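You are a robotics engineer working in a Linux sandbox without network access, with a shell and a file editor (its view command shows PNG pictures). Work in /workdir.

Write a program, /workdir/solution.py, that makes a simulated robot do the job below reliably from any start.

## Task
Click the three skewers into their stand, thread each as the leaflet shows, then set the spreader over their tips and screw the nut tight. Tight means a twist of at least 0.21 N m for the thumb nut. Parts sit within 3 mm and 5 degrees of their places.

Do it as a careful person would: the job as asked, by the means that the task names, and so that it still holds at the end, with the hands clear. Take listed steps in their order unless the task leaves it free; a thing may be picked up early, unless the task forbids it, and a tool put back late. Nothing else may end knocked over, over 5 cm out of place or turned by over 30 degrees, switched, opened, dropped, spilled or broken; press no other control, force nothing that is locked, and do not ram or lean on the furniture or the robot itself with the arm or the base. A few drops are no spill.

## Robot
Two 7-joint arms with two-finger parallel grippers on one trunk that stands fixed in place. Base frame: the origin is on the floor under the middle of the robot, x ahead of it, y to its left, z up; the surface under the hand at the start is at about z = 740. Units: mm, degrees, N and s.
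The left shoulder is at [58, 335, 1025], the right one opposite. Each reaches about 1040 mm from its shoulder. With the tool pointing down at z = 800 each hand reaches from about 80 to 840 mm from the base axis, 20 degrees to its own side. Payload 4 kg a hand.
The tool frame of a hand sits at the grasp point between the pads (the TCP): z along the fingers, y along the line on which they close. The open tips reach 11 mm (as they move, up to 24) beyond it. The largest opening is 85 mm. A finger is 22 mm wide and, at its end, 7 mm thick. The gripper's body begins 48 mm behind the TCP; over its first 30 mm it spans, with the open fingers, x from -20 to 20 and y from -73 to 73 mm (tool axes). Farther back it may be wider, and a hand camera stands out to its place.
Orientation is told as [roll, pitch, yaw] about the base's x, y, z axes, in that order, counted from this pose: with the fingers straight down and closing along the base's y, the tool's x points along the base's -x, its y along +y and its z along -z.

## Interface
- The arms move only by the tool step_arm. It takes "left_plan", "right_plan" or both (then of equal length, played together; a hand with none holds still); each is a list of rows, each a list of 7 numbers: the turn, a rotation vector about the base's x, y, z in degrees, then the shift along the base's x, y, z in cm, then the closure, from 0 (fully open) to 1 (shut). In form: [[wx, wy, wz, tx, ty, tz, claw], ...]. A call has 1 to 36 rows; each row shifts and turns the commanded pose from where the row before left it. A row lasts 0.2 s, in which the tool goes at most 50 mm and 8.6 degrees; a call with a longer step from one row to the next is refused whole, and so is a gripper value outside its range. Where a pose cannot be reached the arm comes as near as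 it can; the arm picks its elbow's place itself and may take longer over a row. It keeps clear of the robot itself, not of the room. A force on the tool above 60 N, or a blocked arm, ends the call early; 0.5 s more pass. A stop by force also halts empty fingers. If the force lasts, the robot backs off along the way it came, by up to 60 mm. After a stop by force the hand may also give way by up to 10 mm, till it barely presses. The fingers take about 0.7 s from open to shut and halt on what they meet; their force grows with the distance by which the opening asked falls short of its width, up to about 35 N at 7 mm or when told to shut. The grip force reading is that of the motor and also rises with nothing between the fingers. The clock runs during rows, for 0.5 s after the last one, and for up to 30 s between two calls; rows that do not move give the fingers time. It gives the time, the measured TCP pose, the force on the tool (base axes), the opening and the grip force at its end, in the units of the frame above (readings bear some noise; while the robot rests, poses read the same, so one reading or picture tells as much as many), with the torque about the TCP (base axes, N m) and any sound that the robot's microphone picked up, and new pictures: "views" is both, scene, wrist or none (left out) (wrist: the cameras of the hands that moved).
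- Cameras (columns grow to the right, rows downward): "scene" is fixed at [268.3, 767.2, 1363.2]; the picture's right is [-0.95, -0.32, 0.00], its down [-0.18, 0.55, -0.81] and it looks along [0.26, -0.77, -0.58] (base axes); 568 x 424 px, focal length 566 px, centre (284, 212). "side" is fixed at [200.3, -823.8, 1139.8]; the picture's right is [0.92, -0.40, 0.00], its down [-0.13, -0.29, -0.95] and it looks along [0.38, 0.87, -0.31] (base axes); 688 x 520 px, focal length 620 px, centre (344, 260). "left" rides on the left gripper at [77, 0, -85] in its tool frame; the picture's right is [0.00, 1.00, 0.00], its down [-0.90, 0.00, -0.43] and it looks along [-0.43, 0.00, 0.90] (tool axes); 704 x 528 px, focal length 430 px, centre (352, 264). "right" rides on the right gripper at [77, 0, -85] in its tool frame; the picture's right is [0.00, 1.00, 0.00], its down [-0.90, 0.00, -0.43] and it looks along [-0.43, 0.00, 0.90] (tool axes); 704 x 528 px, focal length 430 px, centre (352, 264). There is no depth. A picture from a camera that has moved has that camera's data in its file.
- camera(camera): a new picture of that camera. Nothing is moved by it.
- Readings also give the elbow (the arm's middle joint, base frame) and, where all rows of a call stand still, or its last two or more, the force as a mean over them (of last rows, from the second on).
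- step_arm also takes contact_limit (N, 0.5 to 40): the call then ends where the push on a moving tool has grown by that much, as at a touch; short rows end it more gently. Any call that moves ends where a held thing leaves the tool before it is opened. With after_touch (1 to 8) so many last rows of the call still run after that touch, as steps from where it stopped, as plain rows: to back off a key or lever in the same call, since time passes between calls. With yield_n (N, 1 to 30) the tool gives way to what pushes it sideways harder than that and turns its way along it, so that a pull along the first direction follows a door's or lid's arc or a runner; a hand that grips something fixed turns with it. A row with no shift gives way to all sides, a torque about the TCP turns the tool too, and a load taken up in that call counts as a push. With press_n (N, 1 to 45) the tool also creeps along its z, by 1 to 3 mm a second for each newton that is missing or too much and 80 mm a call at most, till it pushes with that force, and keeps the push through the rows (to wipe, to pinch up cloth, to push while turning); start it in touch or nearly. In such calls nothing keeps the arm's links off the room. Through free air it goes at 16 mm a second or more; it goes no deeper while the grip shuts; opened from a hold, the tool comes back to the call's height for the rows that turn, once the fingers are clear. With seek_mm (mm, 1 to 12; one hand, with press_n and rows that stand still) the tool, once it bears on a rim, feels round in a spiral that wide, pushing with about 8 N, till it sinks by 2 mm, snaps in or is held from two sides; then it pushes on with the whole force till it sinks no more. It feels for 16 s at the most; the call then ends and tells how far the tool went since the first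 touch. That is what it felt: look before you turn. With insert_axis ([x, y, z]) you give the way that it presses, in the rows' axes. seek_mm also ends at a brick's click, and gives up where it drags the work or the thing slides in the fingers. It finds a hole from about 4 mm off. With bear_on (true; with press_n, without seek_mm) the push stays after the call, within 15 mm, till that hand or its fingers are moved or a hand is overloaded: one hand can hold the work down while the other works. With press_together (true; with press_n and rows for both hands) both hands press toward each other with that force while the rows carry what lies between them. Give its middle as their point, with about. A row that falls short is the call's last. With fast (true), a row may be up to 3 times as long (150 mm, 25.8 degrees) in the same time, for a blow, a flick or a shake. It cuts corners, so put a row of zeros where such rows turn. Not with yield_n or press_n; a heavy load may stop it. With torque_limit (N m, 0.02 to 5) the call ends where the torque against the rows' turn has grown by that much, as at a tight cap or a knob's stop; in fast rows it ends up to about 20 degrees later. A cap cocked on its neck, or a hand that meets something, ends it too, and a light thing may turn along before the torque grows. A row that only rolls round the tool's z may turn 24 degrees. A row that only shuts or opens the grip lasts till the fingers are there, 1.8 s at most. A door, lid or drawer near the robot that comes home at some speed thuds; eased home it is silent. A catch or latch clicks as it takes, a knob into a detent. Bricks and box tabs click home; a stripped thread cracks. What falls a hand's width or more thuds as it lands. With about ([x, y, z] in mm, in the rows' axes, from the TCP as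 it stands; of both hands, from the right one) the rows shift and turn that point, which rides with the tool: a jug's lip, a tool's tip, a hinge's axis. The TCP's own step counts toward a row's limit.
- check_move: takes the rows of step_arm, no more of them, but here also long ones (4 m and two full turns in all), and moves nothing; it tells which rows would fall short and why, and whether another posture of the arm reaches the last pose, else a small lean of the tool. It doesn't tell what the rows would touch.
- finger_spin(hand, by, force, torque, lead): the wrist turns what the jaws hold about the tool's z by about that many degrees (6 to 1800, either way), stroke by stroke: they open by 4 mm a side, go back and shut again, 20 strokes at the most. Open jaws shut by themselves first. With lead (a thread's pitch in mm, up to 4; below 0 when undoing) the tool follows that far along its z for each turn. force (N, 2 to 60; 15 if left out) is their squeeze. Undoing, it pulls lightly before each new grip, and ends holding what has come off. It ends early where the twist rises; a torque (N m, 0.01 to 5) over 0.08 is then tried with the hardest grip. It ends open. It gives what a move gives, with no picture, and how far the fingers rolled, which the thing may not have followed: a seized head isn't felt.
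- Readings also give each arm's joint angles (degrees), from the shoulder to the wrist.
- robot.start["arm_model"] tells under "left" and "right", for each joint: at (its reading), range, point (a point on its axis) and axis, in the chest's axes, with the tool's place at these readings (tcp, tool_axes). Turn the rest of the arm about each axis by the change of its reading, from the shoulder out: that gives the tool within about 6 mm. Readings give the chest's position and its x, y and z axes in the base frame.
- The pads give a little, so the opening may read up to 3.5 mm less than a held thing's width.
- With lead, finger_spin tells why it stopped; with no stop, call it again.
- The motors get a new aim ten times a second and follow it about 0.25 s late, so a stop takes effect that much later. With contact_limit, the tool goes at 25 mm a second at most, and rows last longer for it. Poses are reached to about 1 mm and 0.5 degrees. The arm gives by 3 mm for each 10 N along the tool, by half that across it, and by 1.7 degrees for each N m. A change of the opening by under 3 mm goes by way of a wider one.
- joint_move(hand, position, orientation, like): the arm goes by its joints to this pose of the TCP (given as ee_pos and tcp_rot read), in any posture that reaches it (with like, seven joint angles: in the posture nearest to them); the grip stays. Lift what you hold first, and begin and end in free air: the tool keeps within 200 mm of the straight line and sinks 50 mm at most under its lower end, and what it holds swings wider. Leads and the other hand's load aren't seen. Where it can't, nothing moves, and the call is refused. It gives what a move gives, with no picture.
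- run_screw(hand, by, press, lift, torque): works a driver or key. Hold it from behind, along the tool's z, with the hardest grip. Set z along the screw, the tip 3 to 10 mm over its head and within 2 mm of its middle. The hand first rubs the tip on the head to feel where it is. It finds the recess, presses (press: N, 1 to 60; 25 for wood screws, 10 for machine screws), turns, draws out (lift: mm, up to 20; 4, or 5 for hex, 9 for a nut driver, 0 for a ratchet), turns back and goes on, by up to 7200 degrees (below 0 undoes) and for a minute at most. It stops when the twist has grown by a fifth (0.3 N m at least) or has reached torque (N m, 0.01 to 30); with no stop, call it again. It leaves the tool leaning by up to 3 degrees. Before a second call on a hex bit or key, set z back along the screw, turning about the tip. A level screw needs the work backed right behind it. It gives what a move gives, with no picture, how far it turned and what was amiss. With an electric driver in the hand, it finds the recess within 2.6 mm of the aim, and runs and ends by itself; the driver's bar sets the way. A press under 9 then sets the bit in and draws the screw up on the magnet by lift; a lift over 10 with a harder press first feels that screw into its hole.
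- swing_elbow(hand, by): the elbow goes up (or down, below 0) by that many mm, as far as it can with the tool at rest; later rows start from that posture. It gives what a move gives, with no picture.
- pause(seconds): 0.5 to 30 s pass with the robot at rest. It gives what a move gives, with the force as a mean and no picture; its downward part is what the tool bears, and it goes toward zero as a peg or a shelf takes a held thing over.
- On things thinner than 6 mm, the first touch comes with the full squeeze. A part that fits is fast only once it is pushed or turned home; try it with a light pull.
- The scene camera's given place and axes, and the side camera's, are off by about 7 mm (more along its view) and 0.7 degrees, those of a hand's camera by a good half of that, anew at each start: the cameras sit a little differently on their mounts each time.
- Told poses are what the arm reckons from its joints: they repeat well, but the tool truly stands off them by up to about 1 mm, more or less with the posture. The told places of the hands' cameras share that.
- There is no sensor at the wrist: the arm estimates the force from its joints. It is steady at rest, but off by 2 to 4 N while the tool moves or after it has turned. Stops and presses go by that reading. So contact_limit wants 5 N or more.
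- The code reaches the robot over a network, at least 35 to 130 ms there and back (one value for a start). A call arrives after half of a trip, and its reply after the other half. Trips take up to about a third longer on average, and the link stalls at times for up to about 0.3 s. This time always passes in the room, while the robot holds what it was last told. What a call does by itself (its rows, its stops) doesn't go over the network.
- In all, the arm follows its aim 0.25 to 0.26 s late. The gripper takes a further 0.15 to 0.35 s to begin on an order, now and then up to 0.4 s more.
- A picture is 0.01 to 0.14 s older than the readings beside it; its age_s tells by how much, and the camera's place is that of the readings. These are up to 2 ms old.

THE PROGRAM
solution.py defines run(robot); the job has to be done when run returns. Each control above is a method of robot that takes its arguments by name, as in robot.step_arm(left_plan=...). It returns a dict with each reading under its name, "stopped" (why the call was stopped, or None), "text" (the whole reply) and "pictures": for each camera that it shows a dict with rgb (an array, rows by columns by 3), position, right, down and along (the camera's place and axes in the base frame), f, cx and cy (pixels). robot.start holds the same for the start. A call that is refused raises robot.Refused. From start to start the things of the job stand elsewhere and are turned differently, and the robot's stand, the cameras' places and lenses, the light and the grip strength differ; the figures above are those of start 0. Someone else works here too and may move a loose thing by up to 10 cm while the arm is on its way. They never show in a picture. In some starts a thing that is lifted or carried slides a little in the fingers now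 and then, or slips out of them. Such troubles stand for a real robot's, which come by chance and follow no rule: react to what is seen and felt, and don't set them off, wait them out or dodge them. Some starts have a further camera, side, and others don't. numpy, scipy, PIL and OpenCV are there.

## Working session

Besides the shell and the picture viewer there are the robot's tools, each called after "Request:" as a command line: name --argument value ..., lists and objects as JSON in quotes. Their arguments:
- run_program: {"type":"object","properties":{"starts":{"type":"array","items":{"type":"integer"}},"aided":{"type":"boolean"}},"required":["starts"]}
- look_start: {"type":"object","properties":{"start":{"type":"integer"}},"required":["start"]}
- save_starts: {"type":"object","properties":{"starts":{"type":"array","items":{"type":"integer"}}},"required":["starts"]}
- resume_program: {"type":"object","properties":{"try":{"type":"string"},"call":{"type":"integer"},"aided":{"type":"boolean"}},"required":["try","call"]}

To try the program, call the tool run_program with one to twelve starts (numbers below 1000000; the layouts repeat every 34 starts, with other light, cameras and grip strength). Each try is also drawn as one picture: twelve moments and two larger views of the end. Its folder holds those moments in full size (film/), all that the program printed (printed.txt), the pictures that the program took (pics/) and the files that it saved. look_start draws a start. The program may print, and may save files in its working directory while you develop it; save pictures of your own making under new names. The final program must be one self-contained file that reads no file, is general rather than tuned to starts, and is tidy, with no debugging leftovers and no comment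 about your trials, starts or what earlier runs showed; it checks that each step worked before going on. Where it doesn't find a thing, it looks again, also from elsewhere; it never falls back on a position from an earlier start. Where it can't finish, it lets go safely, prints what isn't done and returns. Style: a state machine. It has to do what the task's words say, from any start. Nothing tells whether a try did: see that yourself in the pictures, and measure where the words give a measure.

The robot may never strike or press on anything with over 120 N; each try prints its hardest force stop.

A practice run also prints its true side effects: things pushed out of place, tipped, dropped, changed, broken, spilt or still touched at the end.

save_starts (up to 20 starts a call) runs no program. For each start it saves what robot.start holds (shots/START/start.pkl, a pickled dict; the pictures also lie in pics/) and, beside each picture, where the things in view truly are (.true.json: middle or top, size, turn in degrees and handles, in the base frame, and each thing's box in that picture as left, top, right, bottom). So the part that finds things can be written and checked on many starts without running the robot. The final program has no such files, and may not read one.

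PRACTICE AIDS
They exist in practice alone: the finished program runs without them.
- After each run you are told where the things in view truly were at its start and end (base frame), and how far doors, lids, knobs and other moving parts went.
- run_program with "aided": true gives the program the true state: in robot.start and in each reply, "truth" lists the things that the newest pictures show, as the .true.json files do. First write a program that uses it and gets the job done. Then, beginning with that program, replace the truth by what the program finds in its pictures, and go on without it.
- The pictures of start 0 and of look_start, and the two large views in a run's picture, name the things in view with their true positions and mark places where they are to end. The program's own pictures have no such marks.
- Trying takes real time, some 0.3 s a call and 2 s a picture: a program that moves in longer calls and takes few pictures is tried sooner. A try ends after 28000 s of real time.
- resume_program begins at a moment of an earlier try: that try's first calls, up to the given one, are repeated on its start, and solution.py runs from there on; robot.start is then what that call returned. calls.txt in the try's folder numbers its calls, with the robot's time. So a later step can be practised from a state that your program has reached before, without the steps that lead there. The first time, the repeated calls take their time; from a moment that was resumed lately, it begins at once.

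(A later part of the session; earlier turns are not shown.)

```bash
cd /workdir && sed -n 312,355p src/p3.py; cat src/p4.py
```

```text
        self.boards, self.clutter = np.zeros((2, *seen.shape), np.float32)
        self.foreign = ~seen
        for corners in find_boards(views, red, yellow):
            self.boards[filled((corners[:, 1::-1] - CORNER[::-1]) / CELL)] = BOARD
        elsewhere = seen & ~within(dish, 95)
        for contour in regions(elsewhere & (red > 0.35), 8, 4000):
            self.foreign |= filled(contour)
            self.clutter[filled(contour)] = 30
        for contour in regions(elsewhere & (yellow < 0.125) & (abs(red) < 0.06), 8, 4500):
            patch = filled(cv2.convexHull(contour))
            inside = ndimage.distance_transform_edt(patch) * CELL
            behind = GRID[..., 0] - GRID[..., 0][patch].min()
            stands_up = GRID[..., 0][patch].min() > dish[0] + 100
            self.clutter[patch] = (8 + 1.8 * behind if stands_up else np.where(inside > 12, 32, 8))[patch]
            self.foreign |= patch
        self.place_dish(dish)

    def place_dish(self, dish):
        self.ground = np.maximum(self.boards, np.float32(DISH_FLOOR * within(dish, 85)))
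        rim = np.float32(14 * (within(dish, 86) & ~within(dish, 78)))
        self.heights = np.maximum.reduce([self.ground, rim, self.clutter * self.foreign])


def resting_poses(kind, eye, point, ground, tumbled=False):
    """Poses to try for a part on ground of this height, whose coloured patch is seen toward a point."""
    yaws = np.arange(0, kind.period, 15 if kind in (SPREADER, BLOCK) else 30) if kind.period else [0]
    turns = [turn(UP * yaw) for yaw in yaws]
    if tumbled and kind in (SHRIMP, ONION, NUT):
        turns += [R @ turn([0, 180, 0]) for R in turns]
    if tumbled and not kind.period:
        turns += [turn(toward(a) * lean) for lean, step in ((22, 60), (55, 45), (88, 45)) for a in range(0, 360, step)]
    poses = []
    for R, slack in itertools.product(turns, (-9, 0, 9) if kind is BLOCK else (0,)):
        height = TABLE + ground - (kind.shape @ R[2]).min()
        mark = eye + (point - eye) * (height - eye[2]) / (point[2] - eye[2])
        poses.append(Frame(R, mark - R @ kind.mark_at + slack * R[:, 0]))
    return poses


def window_of(view, allowed):
    """The part of the grid round the allowed cells that a view shows."""
    inside = np.nonzero(allowed[::8, ::8] & view.shows(GRID[::8, ::8]))
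    return tuple(slice(max(8 * min(i, default=0) - 60, 0), 8 * max(i, default=0) + 60) for i in inside)



# ---------------------------------------------------------------- planning

UPPER_ARM, FOREARM, HAND, REACH = 421.0, 315.0, 309.0, 728.0
ALOFT = TABLE + STUD_TOP + 15    # hands and their loads travel above this
CAMERA = np.array([77.0, 0.0, -85.0])    # in the tool frame
OPEN = 85.0
DRAG_COST = 12.0
RELEASE = 10.0    # how much wider than a part the fingers go to let go of it


def wrist_offset(side, tool):
    """From the shoulder to the wrist."""
    return tool.p - HAND * tool.axis - [58, 335 * SIDES[side], 1025]


def strain(side, tool):
    """How hard a pose is on an arm: 0 is easy, and 1 the most that is asked of it."""
    offset = wrist_offset(side, tool)
    span, hinge = np.linalg.norm(offset), unit(np.cross(UP, offset))
    dip = np.arccos(np.clip((span ** 2 + FOREARM ** 2 - UPPER_ARM ** 2) / (2 * span * FOREARM), -1, 1))
    forearm = turn(hinge * np.degrees(dip)) @ unit(offset)
    bend = angle_between(forearm, tool.axis)
    droop = 90 - angle_between(np.cross(hinge, forearm), tool.axis)
    twist = angle_between(swing(forearm, tool.axis) @ hinge, -tool.R[:, 1])
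    roll = angle_between(np.cross(forearm, tool.axis), -tool.R[:, 1]) * min(bend / 30, 1)
    return max(0, (span - 640) / (REACH - 640), (330 - span) / 80, (bend - 85) / 25, (30 - droop) / 50,
               (twist - 40) / 115, (roll - 90) / 70)


def effort(side, *tools):
    """The cost of these poses: their strain, and how far the wrist crosses over to the other arm's side."""
    worst = max(strain(side, tool) for tool in tools)
    crossing = max(0, -SIDES[side] * tools[0]([0, 0, -HAND])[1])
    return 2.5 * worst ** 2 + crossing / 150 if worst <= 1 else np.inf


def within_reach(side, tool):
    """The pose, drawn level toward the shoulder as far as the arm's length demands."""
    offset = wrist_offset(side, tool)
    room = np.sqrt(REACH ** 2 - offset[2] ** 2) / np.hypot(*offset[:2])
    return tool + at_height(offset, 0) * min(room - 1, 0)


@functools.cache
def hand_points(opening):
    """Points all over the hand, in the tool frame: fingers, palm, knuckles, body, camera and wrist."""
    boxes = finger_boxes(opening) + [
        ((-20, 20), (-37, 37), (-78, -48)), ((-14, 14), (-69, 69), (-95, -56)),
        ((-45, 45), (-28, 28), (-150, -78)), ((-28, 28), (-45, 45), (-150, -78)),
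        ((-58, -45), (-30, 30), (-112, -78)), ((45, 100), (-45, 45), (-112, -80)), ((-48, 48), (-40, 40), (-300, -295))]
    points = []
    for box in boxes:
        ticks = [np.linspace(a, b, int(abs(b - a) / 8) + 2) for a, b in box]
        lattice = np.array(list(itertools.product(*ticks)))
        points.append(lattice[(lattice[..., None] == box).any((1, 2))])
    return np.vstack(points)


class Relief:
    """Heights of all that a hand has to keep off, with a tight margin and with a roomy one."""

    def __init__(self, scene, but=None):
        heights = scene.terrain.heights
        for vertices in scene.solids(but):
            hull = cv2.convexHull(np.int32(np.column_stack(cells(vertices)[::-1])))
            top = float(vertices[:, 2].max() - TABLE)
            heights = np.maximum(heights, cv2.fillConvexPoly(np.zeros_like(heights), hull, top))
        self.tight = np.maximum(cv2.dilate(heights, disc(1.6)), cv2.dilate((heights + 4) * (heights > 112), disc(4.6)))
        self.roomy = cv2.dilate(self.tight, disc(4.6))

    def lift(self, points, roomy=False):
        """How far the points have to rise to be clear."""
        return float((TABLE + (self.roomy if roomy else self.tight)[cells(points)] - points[:, 2]).max())


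def hold_at(kind, heading, tilt, bite, depth=None):
    """The tool's pose in a part's frame. The part's axis runs through the pads, or so deep under their ends."""
    tip, R = fingertip(kind.width), attitude(heading, tilt)
    ahead, down = toward(heading) @ R * np.copysign(1, tilt), -UP @ R
    foremost, lowest = (7 * abs(way[0]) + (tip - 4) * way[2] + 4 for way in (ahead, down))
    place = foremost - depth if depth else ahead @ [np.clip((16 if kind is SHRIMP else 10) * down[0], -5, 5), 0, tip - 6]
    return Frame(R, -R @ (place * ahead + (lowest - bite) * down))


def skewer_holds():
    """A skewer that lies down may only be reached near an end, and by the very edge of the pads."""
    for heading, tilt, bite in itertools.product(range(0, 360, 15), range(-150, 151, 10), range(-40, 71, 10)):
        risks = {None: 0} if abs(tilt) < 45 else {11: 0, 6: 1, 3.2: 2, 1.8: 5}
        for depth, risk in risks.items():
            yield risk + abs(bite) ** 0.5 / 3 + min(((tilt - 15) / 30) ** 2, 2), hold_at(SKEWER, heading, tilt, bite, depth)


def piece_holds(kind):
    """Squares turn true as the fingers close. Leaning pads ride up on a shrimp's flanks."""
    tilts = range(-130, 131, 10) if kind is NUT else range(-60, 61, 10)
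    for heading, tilt, (rank, bite) in itertools.product(range(0, 360, 15), tilts, enumerate(kind.bites)):
        if kind is SHRIMP:
            cost = abs(wrap(heading - 90, 180)) ** 0.5 / 2.5 + min(((tilt - 4) / 9) ** 2, 4 + abs(tilt) / 20)
        else:
            cost = abs(wrap(heading, 90)) / 6 * (kind.period == 90) + min(((tilt - 15) / 30) ** 2, abs(tilt) / 10)
        yield cost + rank, hold_at(kind, heading, tilt, bite)


@functools.cache
def holds(kind):
    """Ways to take a part, cheapest first, as (cost, the tool's pose in the part's frame)."""
    return sorted(skewer_holds() if kind is SKEWER else piece_holds(kind), key=lambda way: way[0])


def stances(thing):
    """The poses that describe a part equally well and whose z could end upward."""
    pose, flip = thing.pose, Frame(turn([0, 180, 0]), np.zeros(3))
    if not thing.kind.period:
        pose = Frame(swing(UP, pose.axis) @ turn(UP * azimuth(pose.axis) * (pose.lean > 5)), pose.p)
    if thing.kind not in LAYERS:
        return [pose]
    return [stance for stance in (pose, pose @ flip) if stance.axis[2] > -0.3]


@dataclass
class Plan:
    cost: float = np.inf
    tool: Frame = None
    side: str = None
    opening: float = None
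    thing: Thing = None
    hold: Frame = None
    drag: np.ndarray = None    # how far the part is drawn along instead of being taken


def best_opening(thing, tool, relief):
    """The cost and the opening with which the fingers come down best on both sides of a part."""
    if tool.axis[2] > -0.4 or relief.lift(tool(hand_points(thing.kind.width))) > 1:
        return np.inf, None
    options, breadth = [(np.inf, None)], thing.kind.width
    if thing.kind in LAYERS:
        breadth = max(breadth, round(np.ptp(thing.vertices @ tool.R[:, 1])))
    for cost, play in ((0, 26), (0.2, 18), (0.7, 12), (1.6, 7)):
        points = tool(hand_points(breadth + play))
        if relief.lift(points) <= 1:
            options.append((cost + np.clip(relief.lift(points, roomy=True) - 1, 0, 3) / 3, breadth + play))
    return min(options)


def plan_grasp(thing, relief, way_there, way_on):
    """The best grasp of a part, given the costs way_there(side, tool) and way_on(side, hold)."""
    best = Plan()
    for (base, hold), stance in itertools.product(holds(thing.kind), stances(thing)):
        if base > best.cost:
            break
        tool = stance @ hold
        squeeze, opening = best_opening(thing, tool, relief)
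        for side in SIDES if opening else ():
            cost = base + squeeze + way_there(side, tool)
            if cost < best.cost:
                cost += effort(side, tool, tool + UP * 40)
            if cost < best.cost:
                cost += way_on(side, hold)
            if cost < best.cost:
                best = Plan(cost, tool, side, opening, thing, hold)
    return best


def plan_drag(thing, relief, ground, way_there):
    """How the closed fingertips, pressed on a cramped part, draw it to where there is more room."""
    place, best = thing.pose.p, Plan()
    level = ground[cells(place)]
    to_low, to_tall = (ndimage.distance_transform_edt(relief.tight < level + step) * CELL for step in (3, 18))
    room = np.where(within(place, 48) & (ground == level), np.minimum(to_low, to_tall - 14), -np.inf)
    drag = at_height(GRID[np.unravel_index(room.argmax(), room.shape)] - place, 0)
    if np.linalg.norm(drag) < 5:
        return best
    touch = upright(place + unit(drag) * thing.kind.width / 4)
    for side, heading, tilt in itertools.product(SIDES, range(0, 360, 15), range(-60, 61, 10)):
        tool = touch @ hold_at(thing.kind, heading, tilt, -thing.rise)
        if all(relief.lift(tool(hand_points(0)) + part * drag) <= 1 for part in (0, 0.5, 1)):
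            cost = DRAG_COST + abs(tilt) / 30 + way_there(side, tool) + effort(side, tool, tool + drag)
            best = Plan(cost, tool, side, 0, thing, drag=drag) if cost < best.cost else best
    return best


def plan_placing(side, kind, hold, seat, leeway, relief, like=None, inertia=0.0):
    """The best pose in which to let go of a held part: on its seat, or up to leeway above it.

    inertia is the cost of a quarter turn away from the pose like.
    """
    best = Plan()
    for yaw in range(0, 360, 120 if kind is SPREADER else 15):
        tool = seat @ upright(np.zeros(3), yaw) @ hold
        askew = abs(wrap(yaw, kind.period)) if kind.period else 0
        cost = (askew > 0) + askew / 180 + (inertia * turn_between(tool, like) / 90 if like else 0)
        if cost > best.cost:
            continue
        drop = max(0, *(relief.lift(tool(hand_points(kind.width + play))) - 1 for play in (0, RELEASE)))
        if drop <= leeway:
            tool += UP * drop
            cost += drop / 80 + effort(side, tool, tool + UP * (leeway - drop + 30))
            best = Plan(cost, tool) if cost < best.cost else best
    return best


def free_spots(scene, relief, kind):
    """A few poses on level ground with room round them, in which a part can be set down."""
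    uneven = cv2.morphologyEx(relief.tight, cv2.MORPH_GRADIENT, disc(3)) > 0
    taken = uneven | scene.terrain.foreign | (relief.tight > BOARD) | within(scene.stand.p, 130) | (GRID[..., 0] < 340)
    room, spots = np.float32(ndimage.distance_transform_edt(~taken) * CELL), []
    if kind is SKEWER:
        rooms = [(swing(UP, -toward(a)), cv2.erode(room, bar(a, SKEWER_LENGTH / 2))) for a in range(-90, 91, 45)]
    else:
        rooms = [(np.eye(3), room - abs(kind.shape[:, :2]).max())]
    for R, play in rooms:
        score = np.where(play > 14, np.minimum(play, 70) - np.linalg.norm(GRID - [560, 0, TABLE], axis=2) / 12, -np.inf)
        for _ in range(5):
            cell = np.unravel_index(score.argmax(), score.shape)
            if score[cell] > -np.inf:
                spots.append(Frame(R, GRID[cell] + UP * (scene.terrain.ground[cell] - (kind.shape @ R[2]).min())))
            score[within(GRID[cell], 130)] = -np.inf
    return spots


def looking_at(point, distance, tilt=25):
    """The pose in which a hand's camera faces a point. With the usual tilt it looks straight down."""
    R = attitude(0, tilt)
    return Frame(R, point - distance * attitude(0, tilt - 25)[:, 2] - R @ CAMERA)


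def plan_study(rod, relief):
    """The side, and three poses abreast, from which a hand's camera sees a lying rod closely."""
    options, sideways = [], toward(azimuth(rod.axis) + 90)
    for side, tilt, distance in itertools.product(SIDES, (25, 10, -5), range(170, 420, 20)):
        tools = [looking_at(rod.p + way * sideways - [30, 0, 0], distance, tilt) for way in (-55, 0, 55)]
        if all(relief.lift(tool(hand_points(OPEN)), roomy=True) < -45 for tool in tools):
            options.append((effort(side, *tools) + distance / 30 - tilt / 20, side, tools))
    return min(options, key=lambda option: option[0])[1:]


def plan_vantage(side, point, bearing, rods):
    """A pose from which a hand's camera sees a point from the side, about along a bearing and past these rods."""
    best = Plan()
    for heading in np.arange(0, -121, -5) * SIDES[side]:
        R = attitude(heading + 180, -15)
        tool = Frame(R, point - 320 * attitude(heading, 50)[:, 2] - R @ CAMERA)
        in_line = sum(max(0, 1 - abs(np.cross(toward(heading), rod - point)[2]) / 20) for rod in rods)
        cost = effort(side, tool) / 2 + (wrap(heading - bearing, 180) / 25) ** 2 + 3 * in_line
        best = Plan(cost, tool) if cost < best.cost else best
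    return best
```

```bash
cd /workdir && cat src/p5.py
```

```text
# ---------------------------------------------------------------- the arms

HOME = np.array([480.0, 430.0, 1010.0])    # of the left hand; the right one's lies opposite
EASY_POSTURE = [-13, 19, 0, 90, 0, 71, 13]    # joint angles at home, with the elbow straight up


class Setback(Exception):
    """A step did not work."""


class Arm:
    """One arm with its gripper and its camera."""

    def __init__(self, robot, side):
        self.robot, self.side = robot, side
        self.note(robot.start)
        self.aim = self.tool
        self.asked_opening = min(self.opening, OPEN)
        self.load, self.hold = None, None    # the kind of part held, and the tool's pose in its frame
        picture = robot.start["pictures"][side]
        axes = Rotation.from_matrix(np.column_stack([picture[key] for key in ("right", "down", "along")]))
        self.camera = Camera(self.tool.inverse() @ Frame(axes.as_matrix(), picture["position"]))

    def note(self, reply):
        self.reply = reply
        turned = Rotation.from_euler("xyz", reply[self.side + "_tcp_rot"], degrees=True).as_matrix()
        self.tool = Frame(turned @ np.diag([-1.0, 1.0, -1.0]), reply[self.side + "_ee_pos"])
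        self.opening, self.squeeze = reply[self.side + "_opening"], reply[self.side + "_gripper_force"]
        self.joints = reply[self.side + "_joint angles"]

    @property
    def held(self):
        return Thing(self.load, self.tool @ self.hold.inverse())

    def grips(self, kind):
        return 0.7 * kind.width < self.opening < kind.width + 5

    def heard(self, sound):
        return sound in str(self.reply.get("heard"))

    def play(self, steps, **options):
        """Runs rows of turns and shifts. Tells whether the call was stopped."""
        rows = [[*map(float, step), float(1 - self.asked_opening / OPEN)] for step in steps]
        self.note(self.robot.step_arm(**{self.side + "_plan": rows}, **options))
        if self.reply["stopped"] or "press_n" in options:
            self.aim = self.tool
        if self.load and self.opening < 2.5:
            name, self.load = self.load.name, None
            raise Setback(f"the {name} left the fingers")
        return bool(self.reply["stopped"])

    def rest(self, rows=3, **options):
        self.play(np.zeros((rows, 6)), **options)

    def set_opening(self, opening):
        self.asked_opening = opening
        self.rest(1)

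    def let_go(self):
        width, self.load = self.load.width, None
        self.set_opening(max(width, self.opening) + RELEASE)

    def look(self):
        self.rest(views="wrist")
        self.aim = self.tool
        return View(self.reply["pictures"][self.side], self.camera, self.tool, self.opening)

    def coordinates(self, tool, twist=0.0):
        """Place, tilt and heading of a pose, the heading wound to about this twist of the wrist."""
        tilt = swing(-UP, tool.axis)
        expected = azimuth(wrist_offset(self.side, tool)) + twist
        return np.r_[tool.p, rotvec_of(tilt), expected + wrap(azimuth(tilt.T @ tool.R[:, 0]) - expected)]

    def steps_to(self, goals, stride):
        roll, bend, spin = self.joints[4:]
        twist = -SIDES[self.side] * (spin + roll * np.cos(np.radians(bend)))
        stations = [self.coordinates(self.aim, twist)] + [self.coordinates(goal) for goal in goals]
        poses = [self.aim]
        for a, b in zip(stations, stations[1:]):
            turning = np.linalg.norm((b - a)[3:6]) + abs(b[6] - a[6])
            count = int(max(np.linalg.norm((b - a)[:3]) / stride, turning / 8) + 0.999)
            poses += [within_reach(self.side, Frame(turn(c[3:6]) @ attitude(c[6], 0), c[:3]))
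                      for c in np.linspace(a, b, count + 1)[1:]]
        self.aim = poses[-1]
        return [np.r_[rotvec_of(b.R @ a.R.T), (b.p - a.p) / 10] for a, b in zip(poses, poses[1:])]

    def move(self, *goals, stride=38):
        """Goes through free air by way of these poses."""
        for way in (goals, goals[-1:]):
            steps = self.steps_to(way, stride)
            for first in range(0, len(steps), 36):
                if self.play(steps[first:first + 36]):
                    raise Setback(f"the {self.side} arm was stopped: {self.reply['stopped']}")
            if np.linalg.norm(self.aim.p - self.tool.p) < 8 and turn_between(self.aim, self.tool) < 4:
                return
            self.rest(5)
            self.aim = self.tool
        raise Setback(f"the {self.side} arm fell short")

    def lower(self, goal):
        """Goes slowly to a pose and stops at a touch. Gives the distance that was left."""
        self.play(self.steps_to([goal], 5)[:36], contact_limit=8)
        return self.tool.p[2] - goal.p[2]

    def feel_in(self):
        """Presses down lightly and feels round for a hole."""
        self.rest(5, press_n=10, seek_mm=4, insert_axis=[0, 0, -1])

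    def aloft(self, tool):
        """The pose at the height at which hand and load just pass over everything."""
        lowest = tool(hand_points(0))[:, 2].min()
        if self.load:
            slip = 30 if self.load is SKEWER else 0
            lowest = min(lowest, (tool @ self.hold.inverse())(self.load.shape)[:, 2].min() - slip)
        return tool + UP * (ALOFT - lowest)

    def raised(self, tool):
        return max(tool, self.aloft(tool), key=lambda pose: pose.p[2])

    def travel(self, goal):
        self.move(self.raised(self.aim), self.raised(goal), goal)

    def park(self):
        """Goes home, and there unwinds the elbow if it has wandered."""
        home = Frame(attitude(0, 0), HOME * [1, SIDES[self.side], 1])
        if apart(home.p, self.aim.p) < 10 and turn_between(home, self.aim) < 5:
            return
        try:
            self.travel(home)
        finally:
            if not self.load and self.tool.p[2] > ALOFT + 80 and abs(self.joints[2]) > 20:
                self.unwind(home)

    def unwind(self, home):
        with contextlib.suppress(self.robot.Refused):
            self.note(self.robot.joint_move(hand=self.side, position=home.p.tolist(), orientation=[0, 0, 180], like=EASY_POSTURE))
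            self.aim = self.tool
```

```bash
cd /workdir && cat src/p6.py
```

```text
# ---------------------------------------------------------------- the job

# Rounds of looking over the table: the cameras' places ahead, and to each hand's own side.
ROUNDS = (((340, 510, 680), 210), ((380, 560, 720), 50), ((330, 520, 710), 430))
MOST_SETBACKS = 30
STEEPEST_LOOK = 45    # a hand that leans more than this does not see the stand beneath it
TWISTS = (0.24, 0.3)    # N m asked of the nut, by a weak grip and by a strong one
PITCH = 1.25


class Job:
    """The state machine. Each state is a method that returns the next one."""

    def __init__(self, robot):
        self.robot = robot
        self.arms = {side: Arm(robot, side) for side in SIDES}
        self.arm = self.arms["left"]
        self.scene = self.grasp = self.placing = self.overview = None
        self.rounds = self.setbacks = 0
        self.visits = collections.Counter()    # how often each state was entered for the present step
        self.tried = []    # the grasps made for the present step
        self.leads = []    # where a fallen skewer may lie
        self.twist = min(TWISTS)
        self.fastened = False    # whether its skewer has clicked, or its nut has stood the twist

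    def run(self):
        state = self.survey
        while state:
            self.visits[state] += 1
            try:
                state = state() if self.visits[state] <= 25 and self.setbacks <= MOST_SETBACKS else self.give_up()
            except (Setback, self.robot.Refused) as trouble:
                print(f"Setback: {trouble}.")
                self.setbacks += 1
                for arm in self.arms.values():
                    arm.aim = arm.tool
                state = self.recover

    # ---- helpers

    @property
    def step(self):
        return STEPS[len(self.scene.done)]

    @property
    def seat(self):
        return self.scene.stand @ self.step.seat

    @property
    def other_arm(self):
        return next(arm for arm in self.arms.values() if arm is not self.arm)

    def use(self, side):
        """Makes one arm the working one and gets the other out of its way."""
        self.arm = self.arms[side]
        self.other_arm.park()
        if abs(self.arm.joints[2]) > 70:
            self.arm.park()
        return self.arm

    def park(self):
        self.other_arm.park()
        self.arm.park()

    def look_round(self):
        """Each free hand's views of the table, from other places each time."""
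        ahead, aside = ROUNDS[self.rounds % len(ROUNDS)]
        self.rounds += 1
        self.park()
        views = collections.defaultdict(list)
        for arm in (arm for arm in self.arms.values() if not arm.load):
            arm.asked_opening = OPEN
            for x in ahead:
                arm.travel(looking_at(np.array([x, aside * SIDES[arm.side] - 20, TABLE]), 440))
                views[arm.side].append(arm.look())
            arm.park()
        return views

    def look_from_side(self, point, bearing):
        """The other hand's view of a point over the stand."""
        rods = [*self.scene.stand([[0, 0, 0], *SOCKETS]), *(t.pose.p for t in self.scene.things() if t.kind is SKEWER)]
        vantage = plan_vantage(self.other_arm.side, point, bearing, [rod for rod in rods if apart(rod, point) > 20])
        if not vantage.tool:
            raise Setback("there is no side view of the stand")
        self.other_arm.asked_opening = OPEN
        self.other_arm.travel(vantage.tool)
        return self.other_arm.look()

    def plan_fitting(self, side, hold, relief, like=None, inertia=0.0):
        """Where the tool puts a part so held on the stand."""
        kind, seat = self.step.kind, self.seat
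        if kind is NUT and (hold.lean > 2.5 or apart(hold.p, (0, 0)) > 2):
            return Plan()
        leeway = TABLE + SKEWER_TIP - 20 - seat.p[2] if kind in LAYERS else 4
        return plan_placing(side, kind, hold, seat, leeway, relief, like, inertia)

    def plan_setting_down(self, side, hold, relief, spots):
        """A nut that is held too steeply is let go askew, and rights itself."""
        kind, excess = self.step.kind, angle_between(hold.axis, -UP) - 60
        if kind is NUT and excess > 0:
            hold = Frame(turn(unit(np.cross(hold.axis, -UP)) * excess), UP * 6) @ hold
        plans = (plan_placing(side, kind, hold, spot, 12 if kind is SKEWER else 2, relief) for spot in spots)
        return min(plans, key=lambda plan: plan.cost, default=Plan())

    def plan_taking(self, things, inertia):
        """The best grasp of any of these parts, with an eye to fitting it afterwards; failing that, a drag."""
        scene, kind, known = self.scene, self.step.kind, {}
        relief = Relief(scene)
        spots = free_spots(scene, relief, kind)

        def way_there(side, tool):
            repeats = sum((apart(tool.p, old.p) < 25) * (1 + 2 * (abs(wrap(tool.yaw - old.yaw, 180)) < 20))
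                          for old in self.tried)
            change = turn_between(tool, self.arm.tool) / 90 if side == self.arm.side else 1
            return repeats + inertia * change

        def way_on(side, hold):
            key = side, round(hold.p[2], 1), round(hold.R[2, 0], 2), round(hold.yaw) % (kind.period or 1)
            if key not in known:
                known[key] = self.plan_fitting(side, hold, relief).cost
                if known[key] == np.inf:
                    known[key] = 6 + (0 if kind is SKEWER else self.plan_setting_down(side, hold, relief, spots).cost)
            return known[key]

        plans = [plan_grasp(thing, Relief(scene, but=thing), way_there, way_on) for thing in things]
        if all(plan.cost > DRAG_COST for plan in plans):
            plans += [plan_drag(thing, Relief(scene, but=thing), scene.terrain.ground, way_there) for thing in things]
        return min(plans, key=lambda plan: plan.cost, default=Plan())

    def above(self, plan, opening, gap):
        """A plan's pose, raised by a gap over its part and till the hand with this opening is well clear."""
        lift = Relief(self.scene, but=plan.thing).lift(plan.tool(hand_points(opening)), roomy=True)
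        return plan.tool + UP * max(plan.thing.rise + gap, lift + 8)

    def wanted(self, near=None):
        """The loose parts that would do for the present step."""
        return [thing for thing in self.scene.things()
                if thing.kind is self.step.kind and (near is None or apart(thing.pose.p, near.pose.p) < 12)]

    def left_lying(self, thing):
        if thing.kind is SKEWER:
            self.leads = [thing.pose]
        else:
            self.scene.loose.append(thing)
        return self.choose

    def step_done(self, pose):
        self.scene.done.append(Step(self.step.kind, upright(self.step.seat.p, pose.yaw), self.step.socket))
        self.visits.clear()
        self.tried, self.leads, self.rounds, self.placing, self.fastened = [], [], 0, None, False
        return self.choose if len(self.scene.done) < len(STEPS) else self.finish

    # ---- states

    def survey(self):
        """Calibrates the hand cameras and finds the stand and all loose parts."""
        if self.rounds > len(ROUNDS):
            return self.give_up
        by_side = self.look_round()
        if not all([calibrate(self.arms[side].camera, views) for side, views in by_side.items()]):
            return self.survey
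        views = sum(by_side.values(), [])
        found = find_stand(views, [])
        if not found:
            return self.survey
        stand = upright(at_height(found.pose.p, TABLE), wrap(found.pose.yaw, 120))
        self.scene = Scene(Terrain(views, stand.p), stand)
        self.scene.review(views, within(stand.p, np.inf))
        return self.choose

    def search(self):
        """Looks over the whole table again."""
        if self.rounds >= 4 * len(ROUNDS):
            return self.give_up
        scene, views = self.scene, sum(self.look_round().values(), [])
        any(map(scene.track_stand, sorted(views, key=lambda view: apart(view.eye, scene.stand.p))[:3]))
        scene.terrain.foreign &= Terrain(views, scene.stand.p).foreign
        scene.review(views, within(scene.stand.p, np.inf))
        if self.arm.load:
            return self.carry if self.visits[self.search] % 2 else self.set_down
        if self.step.kind is SKEWER:
            self.leads = scene.stray_skewers(views)
        return self.choose

    def study(self):
        """Measures a fallen skewer from straight above and from both sides."""
        lead = self.leads.pop(0)
        side, tools = plan_study(lead, Relief(self.scene))
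        arm, views = self.use(side), []
        arm.asked_opening = OPEN
        for tool in tools:
            arm.travel(tool)
            views.append(arm.look().hide(*self.scene.assembly()))
        pose = measure_fallen(views, lead, self.scene.terrain)
        self.grasp = self.plan_taking([Thing(SKEWER, pose)] if pose else [], 0.2)
        if not self.grasp.tool:
            return self.choose
        self.grasp.tool += UP * -2
        return self.take

    def choose(self):
        if self.leads:
            return self.study
        self.grasp = self.plan_taking(self.wanted(), 0.2)
        return self.approach if self.grasp.tool else self.search

    def approach(self):
        """Looks at the chosen part from above and aside; it may have been moved meanwhile."""
        arm, grasp = self.use(self.grasp.side), self.grasp
        asides = [arm.aloft(grasp.tool + way * grasp.tool.R[:, 1]) for way in (-60, 60)]
        arm.asked_opening = OPEN
        arm.travel(min(asides, key=lambda tool: strain(arm.side, tool)))
        self.overview = arm.look()
        self.scene.review([self.overview], within(grasp.thing.pose.p, 150))
        return self.close_in if self.wanted(near=grasp.thing) else self.choose

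    def close_in(self):
        """Measures the part from just above it and settles the grasp."""
        arm, planned = self.arm, self.grasp
        thing = self.wanted(near=planned.thing)[0]
        arm.asked_opening = max(planned.opening, 60)
        arm.travel(self.above(planned, arm.asked_opening, 40))
        subject = thing if thing in self.scene.loose else self.scene.block
        pose = measure([self.overview, arm.look().hide(*self.scene.assembly())], subject, self.scene.terrain)
        if not pose:
            self.tried.append(planned.tool)
            raise Setback(f"the {subject.kind.name} is not where it was seen")
        subject.pose = pose
        self.grasp = self.plan_taking(self.wanted(near=thing), 1.5)
        if not self.grasp.tool:
            return self.choose
        as_planned = self.grasp.side == arm.side and turn_between(self.grasp.tool, planned.tool) < 35
        return self.take if as_planned or self.visits[self.close_in] > 3 else self.approach

    def take(self):
        arm, grasp, thing = self.use(self.grasp.side), self.grasp, self.grasp.thing
        self.tried.append(grasp.tool)
        above = self.above(grasp, grasp.opening, 22)
        arm.asked_opening = grasp.opening
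        if apart(above.p, arm.aim.p) < 30 and turn_between(above, arm.aim) < 35 and arm.aim.p[2] > above.p[2] - 10:
            arm.move(Frame(above.R, at_height(above.p, arm.aim.p[2])), above)
        else:
            arm.travel(above)
        if arm.lower(grasp.tool) > 4:
            raise Setback(f"the fingers met something above the {thing.kind.name}")
        if grasp.drag is not None:
            return self.drag
        arm.set_opening(0)
        self.scene.remove(thing)
        if not arm.grips(thing.kind) or arm.tool.p[2] > grasp.tool.p[2] + 4.5:
            arm.set_opening(grasp.opening)
            raise Setback(f"the fingers did not get hold of the {thing.kind.name}")
        arm.load, arm.hold = thing.kind, grasp.hold
        arm.move(arm.aim + UP * 36, stride=12)
        return self.carry

    def drag(self):
        """Draws a cramped part into the open with the fingertips."""
        arm, thing = self.arm, self.grasp.thing
        arm.lower(arm.aim + UP * -8)
        arm.move(arm.aim + UP * -1.5, arm.aim + self.grasp.drag + UP * -1.5, stride=4)
        arm.move(arm.raised(arm.aim))
        self.scene.remove(thing)
        return self.left_lying(Thing(thing.kind, thing.pose + self.grasp.drag))

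    def carry(self):
        """Brings the held part high over its place, with the hand's camera facing the stand."""
        arm = self.arm
        easy = Frame(attitude(-25 * SIDES[arm.side], 25), self.seat.p)
        like, inertia = (easy, 2) if arm.load is SKEWER else (arm.tool, 0.1)
        self.placing = self.plan_fitting(arm.side, arm.hold, Relief(self.scene), like, inertia)
        if not self.placing.tool or not arm.grips(arm.load):
            return self.set_down
        arm.travel(arm.aloft(self.placing.tool if self.placing.tool.lean < STEEPEST_LOOK else easy))
        return self.align

    def align(self):
        """Measures the held part and the stand in one picture, and brings the one over the other."""
        arm, kind, view = self.arm, self.step.kind, self.arm.look()
        if kind is not SKEWER:
            pose = measure_held(view, arm.held)
            if not pose or not arm.grips(kind):
                return self.set_down
            arm.hold = pose.inverse() @ arm.tool
        if not self.scene.track_stand(view.hide(*arm.held.convex_parts)):
            raise Setback("the stand is not in sight")
        before = self.placing.tool
        self.placing = self.plan_fitting(arm.side, arm.hold, Relief(self.scene), before, 5)
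        if not self.placing.tool:
            return self.set_down
        arm.travel(arm.aloft(self.placing.tool))
        if apart(self.placing.tool.p, before.p) > 3 + self.visits[self.align] and self.placing.tool.lean < STEEPEST_LOOK:
            return self.align
        return {SKEWER: self.click_in, SPREADER: self.set_spreader, NUT: self.start_nut}.get(kind, self.thread)

    def click_in(self):
        """Sets the skewer plumb over its socket, as the other hand sees it, and pushes it home."""
        arm = self.arm
        if arm.lower(self.placing.tool + UP * 90) > 5:
            raise Setback("the skewer met something above its socket")
        view = self.look_from_side(at_height(self.seat.p, TABLE + 110), azimuth(arm.tool.R[:, 1]))
        pose = measure_skewer(view, self.scene, arm.held.pose, arm.tool)
        if pose:
            arm.hold = pose.inverse() @ arm.tool
        home = upright(self.seat.p, arm.held.pose.yaw) @ arm.hold
        arm.move(home + UP * 70)
        arm.lower(home + UP * -12)
        if not arm.heard("snap"):
            arm.feel_in()
        if not arm.heard("snap"):
            raise Setback("the skewer did not click in")
        self.fastened = True
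        arm.let_go()
        return self.check

    def thread(self):
        arm = self.arm
        arm.lower(self.placing.tool)
        if arm.held.pose.p[2] > TABLE + SKEWER_TIP - 14:
            raise Setback(f"the {arm.load.name} did not go onto its skewer")
        arm.let_go()
        return self.check

    def set_spreader(self):
        arm = self.arm
        if arm.lower(self.placing.tool + UP * -4) > 6.5:
            arm.feel_in()
        if arm.held.pose.p[2] > self.seat.p[2] + 3:
            raise Setback("the spreader did not go over the tips")
        arm.let_go()
        return self.check

    def start_nut(self):
        arm = self.arm
        arm.travel(arm.aloft(self.placing.tool))
        arm.lower(self.placing.tool + UP * 4)
        if arm.load and abs(arm.held.pose.p[2] - NUT.height / 2 - TABLE - STUD_TOP) > 6:
            raise Setback("the nut did not come to rest on the stud")
        arm.load, self.twist = None, float(np.interp(arm.squeeze, (22, 30), TWISTS))
        return self.tighten

    def tighten(self):
        """Screws the nut on until it stands the asked twist without turning."""
        arm = self.arm
        arm.note(self.robot.finger_spin(hand=arm.side, by=1080, lead=PITCH, torque=self.twist))
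        arm.aim, arm.asked_opening = arm.tool, arm.opening
        self.fastened = "torque" in str(arm.reply["stopped"]) and abs(float(arm.reply["fingers rolled"])) < 20
        if not self.fastened and self.visits[self.tighten] % 8 == 0:
            raise Setback("the nut does not get tight")
        return self.check if self.fastened else self.tighten

    def check(self):
        """Draws the hand off and looks whether the part sits in its place."""
        arm, kind = self.arm, self.step.kind
        arm.move(arm.raised(arm.aim + UP * 30))
        arm.asked_opening = OPEN
        if kind in (SPREADER, NUT):
            return self.inspect
        pose = find_seated((self.other_arm if kind is SKEWER else arm).look(), self.scene, self.step)
        return self.step_done(pose) if pose else self.inspect

    def inspect(self):
        """Looks at the part's place from the side. A part that slipped may have landed there, too."""
        kind = self.step.kind
        self.arm.park()
        sightings = (find_seated(self.look_from_side(self.seat.p, bearing), self.scene, self.step) for bearing in (60, 120))
        pose = next(filter(None, sightings), None)
        if not pose:
            self.placing, self.fastened = None, False
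            return self.search
        if kind in LAYERS or (self.fastened or kind is SPREADER) and self.step.is_met_by(pose):
            return self.step_done(pose)
        self.other_arm.park()
        if kind is NUT:
            self.arm.asked_opening = NUT.width + 20
            return self.start_nut
        self.grasp = self.plan_taking([Thing(kind, self.scene.stand @ pose)], 0)
        return self.take if self.grasp.tool else self.give_up

    def set_down(self):
        """Puts the held part on a free spot, or else back where it was, to take it afresh."""
        arm, scene = self.use(self.arm.side), self.scene
        relief = Relief(scene)
        tool = self.plan_setting_down(arm.side, arm.hold, relief, free_spots(scene, relief, arm.load)).tool or self.grasp.tool
        arm.travel(tool + UP * 60)
        arm.lower(tool)
        thing, self.placing = arm.held, None
        arm.let_go()
        arm.move(arm.raised(arm.aim))
        return self.left_lying(thing)

    def recover(self):
        """Backs off upward after a setback and looks afresh."""
        arm = self.arm
        if not arm.load and arm.opening > arm.asked_opening + 2:
            arm.set_opening(min(arm.opening + RELEASE, OPEN))
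        arm.move(arm.raised(arm.aim), stride=20)
        if not self.scene:
            return self.survey
        return self.inspect if self.placing and self.placing.tool and not arm.load else self.search

    def give_up(self):
        """Puts down what is held, clears the hands away and tells what is left to do."""
        for action in (self.set_down, self.park) if self.arm.load else (self.park,):
            with contextlib.suppress(Setback, self.robot.Refused):
                action()
        left = collections.Counter(step.kind.name for step in STEPS[len(self.scene.done) if self.scene else 0:])
        print("Not done:", ", ".join(f"{name} ({count})" for name, count in left.items()))

    def finish(self):
        with contextlib.suppress(Setback, self.robot.Refused):
            self.park()
        print("The skewers are threaded, the spreader is on and the nut is tight.")


def run(robot):
    Job(robot).run()
```

```bash
cd /workdir && cat dev/devtail.py; cat dev/t53.py; cat dev/rr.py; cat dev/tv.py; cat dev/lg.sh
```

```text
# ======== development logging
import pickle, time, traceback
np.set_printoptions(precision=1, suppress=True, linewidth=200)
def _dev():
    global run, fit, best_fit
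    LOG = open('log.txt', 'w'); REC = []; SNAP = {}
    def log(*a): print(*a, file=LOG, flush=True)
    def fr(f): return f'{f.p} yaw {f.yaw:.1f} lean {f.lean:.1f}' + f' to {azimuth(f.axis):.0f}' * int(f.lean > 5) if f else None
    class Proxy:
        def __init__(s, r): s.r = r; s.start = r.start; s.Refused = r.Refused; s.keep('start', {}, r.start)
        def keep(s, name, k, rep):
            c = dict(rep); c['pictures'] = {n: {a: b for a, b in p.items() if a != 'rgb'} for n, p in (rep.get('pictures') or {}).items()}
            REC.append((name, k, c))
        def __getattr__(s, name):
            def call(**k):
                try: rep = getattr(s.r, name)(**k)
                except s.r.Refused as e: log('   REFUSED', e); raise
                s.keep(name, k, rep)
                h = k.get('hand') or ('left' if 'left_plan' in k else 'right'); rows = k.get(h + '_plan', [])
                ex = {a: str(b)[:60] for a, b in rep.items() if b and not a.startswith(('left_', 'right_', 'chest', 'stopped in')) and 'joints allow' not in a and a not in ('time', 'text', 'pictures', 'truth')}
                if h + '_ee_pos' in rep:
                    log(f'   #{len(REC)-1} {rep["time"]} {h[0]} n{len(rows)}', *[f'{a}={b}' for a, b in k.items() if 'plan' not in a and a != 'hand'], rep[h + '_ee_pos'], 'F', rep[h + '_contact_force'], 'op', rep[h + '_opening'], 'j', np.int32(rep[h + '_joint angles']), ex or '')
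                return rep
            return call
    depth = [0]; last = []
    def spy(f):
        def g(*a, **k):
            depth[0] += 1
            try: r = f(*a, **k)
            finally: depth[0] -= 1
            if not depth[0]: last.append(r); del last[:-6]
            return r
        return g
    fit, best_fit = spy(fit), spy(best_fit)
    def tell(owner, name, before):
        f = owner[name] if isinstance(owner, dict) else getattr(owner, name)
        def g(*a, **k):
            last.clear(); b = before(*a); r = f(*a, **k)
            log(f'  {name}: from {b} ->', fr(r) if isinstance(r, Frame) else r, '| fits', *[f'({fr(x.pose)} s{x.support:.2f})' for x in last]); return r
        owner.__setitem__(name, g) if isinstance(owner, dict) else setattr(owner, name, g)
    G = globals()
    def truth(p):
        T = next((r['truth'] for _, _, r in REC[::-1] if r.get('truth')), [])
        return ' TRUE ' + ' '.join(f"{t['name'][:14]}{t['centre']}y{t.get('yaw')}t{t.get('tilt')}" for t in T if np.linalg.norm(np.array(t['centre']) - p) < 22) if T else ''
    tell(G, 'measure', lambda v, t, ter: f'{t.kind.name} {fr(t.pose)} s{t.merit:.2f}' + truth(t.pose.p))
    tell(G, 'measure_held', lambda v, t: f'{t.kind.name} {fr(t.pose)}' + truth(t.pose.p))
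    tell(G, 'measure_skewer', lambda v, s, p, *a: fr(p) + truth(p.p))
    tell(G, 'measure_fallen', lambda v, t, ter: f'{fr(t)}')
    tell(G, 'end_match', lambda v, p: p(64.5 * UP))
    tell(G, 'find_seated', lambda v, s, st: fr(s.stand @ st.seat) + truth(s.stand(st.seat.p)))
    tell(Scene, 'track_stand', lambda s, v: fr(s.stand) + truth(s.stand.p + UP * 77))
    def state(name):
        f = getattr(Job, name)
        def g(self):
            sc = self.scene; n = len(sc.done) if sc else 0
            log(f'== {name} [{n} {STEPS[n].kind.name if n < 20 else ""}] cpu {time.process_time():.0f}')
            if name in ('approach', 'take'):
                p = self.grasp; log(f'  grasp {p.side} cost {p.cost:.2f} {fr(p.tool)} open {p.opening} thing {fr(p.thing.pose)} hold z {p.hold.p[2]:.1f}')
            if name in ('align', 'thread', 'click_in', 'set_spreader', 'start_nut'): log(f'  placing cost {self.placing.cost:.2f} {fr(self.placing.tool)}')
            if sc:
                T = lambda x: x and (x.R, x.p)
                SNAP[len(REC) - 1, name] = dict(n=n, stand=T(sc.stand), side=self.arm.side, load=self.arm.load and self.arm.load.name, hold=T(self.arm.hold),
                    loose=[(t.kind.name, T(t.pose), t.merit) for t in sc.loose], block=sc.block and T(sc.block.pose), holes=list(sc.full_holes),
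                    cams={s: (T(a.camera.mount), a.camera.gain) for s, a in self.arms.items()})
            try: r = f(self)
            except Setback as e: log('!! SETBACK', e); raise
            if name in ('survey', 'search') and self.scene:
                log('  stand', fr(self.scene.stand), *[f'{t.kind.name}{np.int32(t.pose.p)}{t.merit:.2f}' for t in self.scene.things()], 'LEADS', *map(fr, self.leads))
            return r
        g.__name__ = name; setattr(Job, name, g)
    carry0, done0 = Job.carry, Job.step_done
    def carry(self):
        arm = self.arm; rng = np.random.default_rng(int(1000 * abs(arm.camera.mount.p.sum())) + len(REC)); name = arm.load.name
        name = len(self.scene.done); left = DROP.get(name, 0)
        if left > 0:
            DROP[name] = left - 1
            if rng.random() < left:
                goal = arm.aloft(Frame(arm.aim.R, self.seat.p))
                steps = arm.steps_to([arm.raised(arm.aim), goal], 38)[:29] + [np.zeros(6)] * 7; k = rng.integers(0, len(steps) - 7); log('  INJECTED DROP', k, len(steps) - 7)
                rows = [[*map(float, s), .3 if k <= i < k + 3 else 1.] for i, s in enumerate(steps)]
                arm.note(self.robot.step_arm(**{arm.side + '_plan': rows})); arm.aim = arm.tool; arm.rest(5)
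        return carry0(self)
    def step_done(self, pose):
        r = done0(self, pose)
        return self.finish if len(self.scene.done) >= STOP else r
    Job.carry, Job.step_done = carry, step_done
    names = list(vars(Job)); [state(n) for n in names[names.index('survey'):] if not n.startswith('_')]
    inner = run
    def run(robot):
        try: inner(Proxy(robot))
        except Exception: log(traceback.format_exc()); print(traceback.format_exc()[-600:])
        finally: pickle.dump((REC, SNAP), open('rec.pkl', 'wb'))
_dev()
from tv import *
import sys,collections
for s in STARTS[int(sys.argv[1])::2]:
    T,D,cams=views(s);V=[d['view'] for d in D if d['tag']=='survey'];f=find_stand(V,[]);st=upright(at_height(f.pose.p,TABLE),wrap(f.pose.yaw,120))
    sc=Scene(Terrain(V,st.p),st);sc.review(V,within(st.p,np.inf));c=collections.Counter(t.kind.name for t in sc.things())
    bad={k:n for k,n in c.items() if n!=(1 if k in('nut','spreader','block') else 3)}
    print(s,f'y{st.yaw:.0f} s{f.support:.2f} m{min(t.merit for t in sc.things()):.2f}',bad or '',len(c)!=9 and c or '',*[f'{t.kind.name[:3]}{angle_between(t.pose.axis,UP):.0f}' for t in sc.loose if t.pose.axis[2]<.9],end=' | ',flush=True)
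from tv import *
import glob,os,collections,sys
K={k.name:k for k in LAYERS+(NUT,SPREADER,BLOCK,SKEWER)}
class Run:
    def __init__(s,name):
        s.dir=glob.glob(f'/workdir/runs/*_start{name}')[-1] if isinstance(name,int) else name
        s.name=s.dir.split('start')[-1];s.REC,s.SNAP=pickle.load(open(s.dir+'/rec.pkl','rb'))
        s.files=dict(zip(s.looks(),sorted([f for f in glob.glob(s.dir+'/pics/*.png') if '/000_' not in f],key=lambda f:int(f.split('/')[-1].split('_')[0]))))
        s.cams={h:Camera(Frame(*m),g) for h,(m,g) in next(iter(s.SNAP.values()))['cams'].items()} if s.SNAP else None
    def hand(s,i): k=s.REC[i][1];return k.get('hand') or ('left' if 'left_plan' in k else 'right')
    def view(s,i):
        r=s.REC[i][2];h=s.hand(i);p=dict(r['pictures'][h]);p['rgb']=cv2.imread(s.files[i])[:,:,::-1].copy()
        v=View(p,s.cams[h],toolof(r,h),r[h+'_opening']);v.i=i;v.truth=r.get('truth');v.tag=f'{s.name}#{i}';return v
    def looks(s,i=0,j=None): return [k for k in range(i+1,j or len(s.REC)) if s.REC[k][2]['pictures']]
    def at(s,state,kind=None):
        return [(i,sn) for (i,n),sn in s.SNAP.items() if n==state and (kind is None or sn['n']<20 and STEPS[sn['n']].kind is kind)]
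    def snap(s,i): return [sn for (k,n),sn in s.SNAP.items() if k<i][-1]
    def terrain(s):
        return Terrain([s.view(i) for i in s.looks()[:6]],Frame(*next(iter(s.SNAP.values()))['stand']).p)
    def scene(s,sn,terrain=None):
        sc=Scene(terrain,Frame(*sn['stand']));sc.done=STEPS[:sn['n']];sc.loose=[Thing(K[k],Frame(*p),u) for k,p,u in sn['loose']]
        sc.block=sn['block'] and Thing(BLOCK,Frame(*sn['block']));sc.full_holes={h if np.ndim(h)==0 else int(h[0]/42+1) for h in sn['holes']};return sc
def runs(pat='0*'):
    for d in sorted(glob.glob(f'/workdir/runs/{pat}_start*/rec.pkl')): yield Run(d[:-8])
def label(im,t): cv2.putText(im,t,(3,13),0,.45,(0,0,0),3);cv2.putText(im,t,(3,13),0,.45,(255,255,0),1);return im
from types import SimpleNamespace as NS
def jobof(sc,side='left'):
    job=Job.__new__(Job);job.scene=sc;job.tried=[];job.arm=NS(side=side,tool=looking_at(np.array([500,0,740.]),440));return job
from sol import *
import sol,pickle,time
from ds import load,sheet,STARTS
np.set_printoptions(precision=2,suppress=True,linewidth=170)
def told(p):
    u,_,v=np.linalg.svd(np.stack([p['right'],p['down'],p['along']],1));return Frame(u@v,p['position'])
def toolof(r,h): return Frame(Rotation.from_euler('xyz',r[h+'_tcp_rot'],degrees=True).as_matrix()@np.diag([-1.,1,-1]),r[h+'_ee_pos'])
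def views(s,cal=True):
    T,D=load(s);cams={}
    for d in D:
        h=d['hand']
        if h not in cams: cams[h]=Camera(toolof(d['read'],h).inverse()@told(d['pic']))
    f=f'/workdir/dev/cache/cam{s}.pkl'
    import os
    if cal is True and os.path.exists(f): cams=pickle.load(open(f,'rb'));cal=False
    for d in D:
        h=d['hand'];d['view']=View(d['pic'],cams[h],toolof(d['read'],h),d['read'][h+'_opening'])
    if cal:
        for h in cams: assert calibrate(cams[h],[d['view'] for d in D if d['hand']==h and d['tag']=='survey'])
        for d in D: d['view'].develop()
        pickle.dump(cams,open(f,'wb'))
    return T,D,cams
def draw(v,outline,pose,k=1,im=None,col=(0,255,255)):
    if im is None: im=cv2.resize(v.rgb,None,fx=k,fy=k,interpolation=cv2.INTER_CUBIC)
    for P,_,cue in outline(pose.inverse()(v.eye)):
        for u in v.project(pose(P)):
            cv2.circle(im,tuple(np.int32(np.clip(((u+.5)*k-.5)*16,-1e6,1e6))),12,col,-1,cv2.LINE_AA,4)
    return im
def cropat(im,u,n):
    return cv2.getRectSubPix(im,(n,n),(float(round(u[0]))+.5*(n%2==0),float(round(u[1]))+.5*(n%2==0)))
def tune(model,q,items,free=[3,3,3,.01,.01,5],reach=1.,n=5,least=.3):
    q=np.array(q,float)
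    for it in range(n):
        H=np.eye(len(q))*3;g=np.zeros(len(q));E=[]
        for p,V in items:
            m=model(q);f=fit(V,m,p,free,(4,2,1.5,1,.6));E.append(np.r_[f.pose.p-p.p,wrap(f.pose.yaw-p.yaw),f.support])
            if f.support<least: continue
            J=[];Y=[];ms=[model(q+.02*np.eye(len(q))[i]) for i in range(len(q))]
            for v in V:
                e=f.pose.inverse()(v.eye);ps=[x(e) for x in ms]
                for j,(P,t,c) in enumerate(m(e)):
                    nn,o,st,sz=trace(v,f.pose(P),t@f.pose.R.T,c,reach);w=st.clip(0,1)/(1+(o/.6/reach)**2)*v.shows(f.pose(P))
                    J.append(np.column_stack([np.array([((x[j][0]-P)*(nn@f.pose.R)).sum(1)/.02 for x in ps]).T,nn,np.radians(np.cross(f.pose(P)-f.pose.p,nn))])*w[:,None]);Y.append(o*w)
            J=np.vstack(J);Y=np.concatenate(Y);A,B=J[:,:-6],J[:,-6:];Pj=B@np.linalg.inv(B.T@B+np.diag(1/np.square(free)))
            A=A-Pj@(B.T@A);H+=A.T@A;g+=A.T@Y
        q+=np.linalg.solve(H,g)
    print(len(items),q,'\n   ',np.mean(E,0),np.std(E,0),np.min(E,0)[-1]);return q
# brief log
grep -v '^   #' $1/log.txt | grep -v -E '^== (choose|approach|close_in|recover|align|carry|check|take|search)|track_stand|measure: from block' | sed -E 's/ \| fits.*//; s/^  stand .*LEADS/  LEADS/; s/ cpu [0-9]+//; s/ +/ /g; s/(\.[0-9][0-9])[0-9]+/\1/' | cut -c1-170
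```

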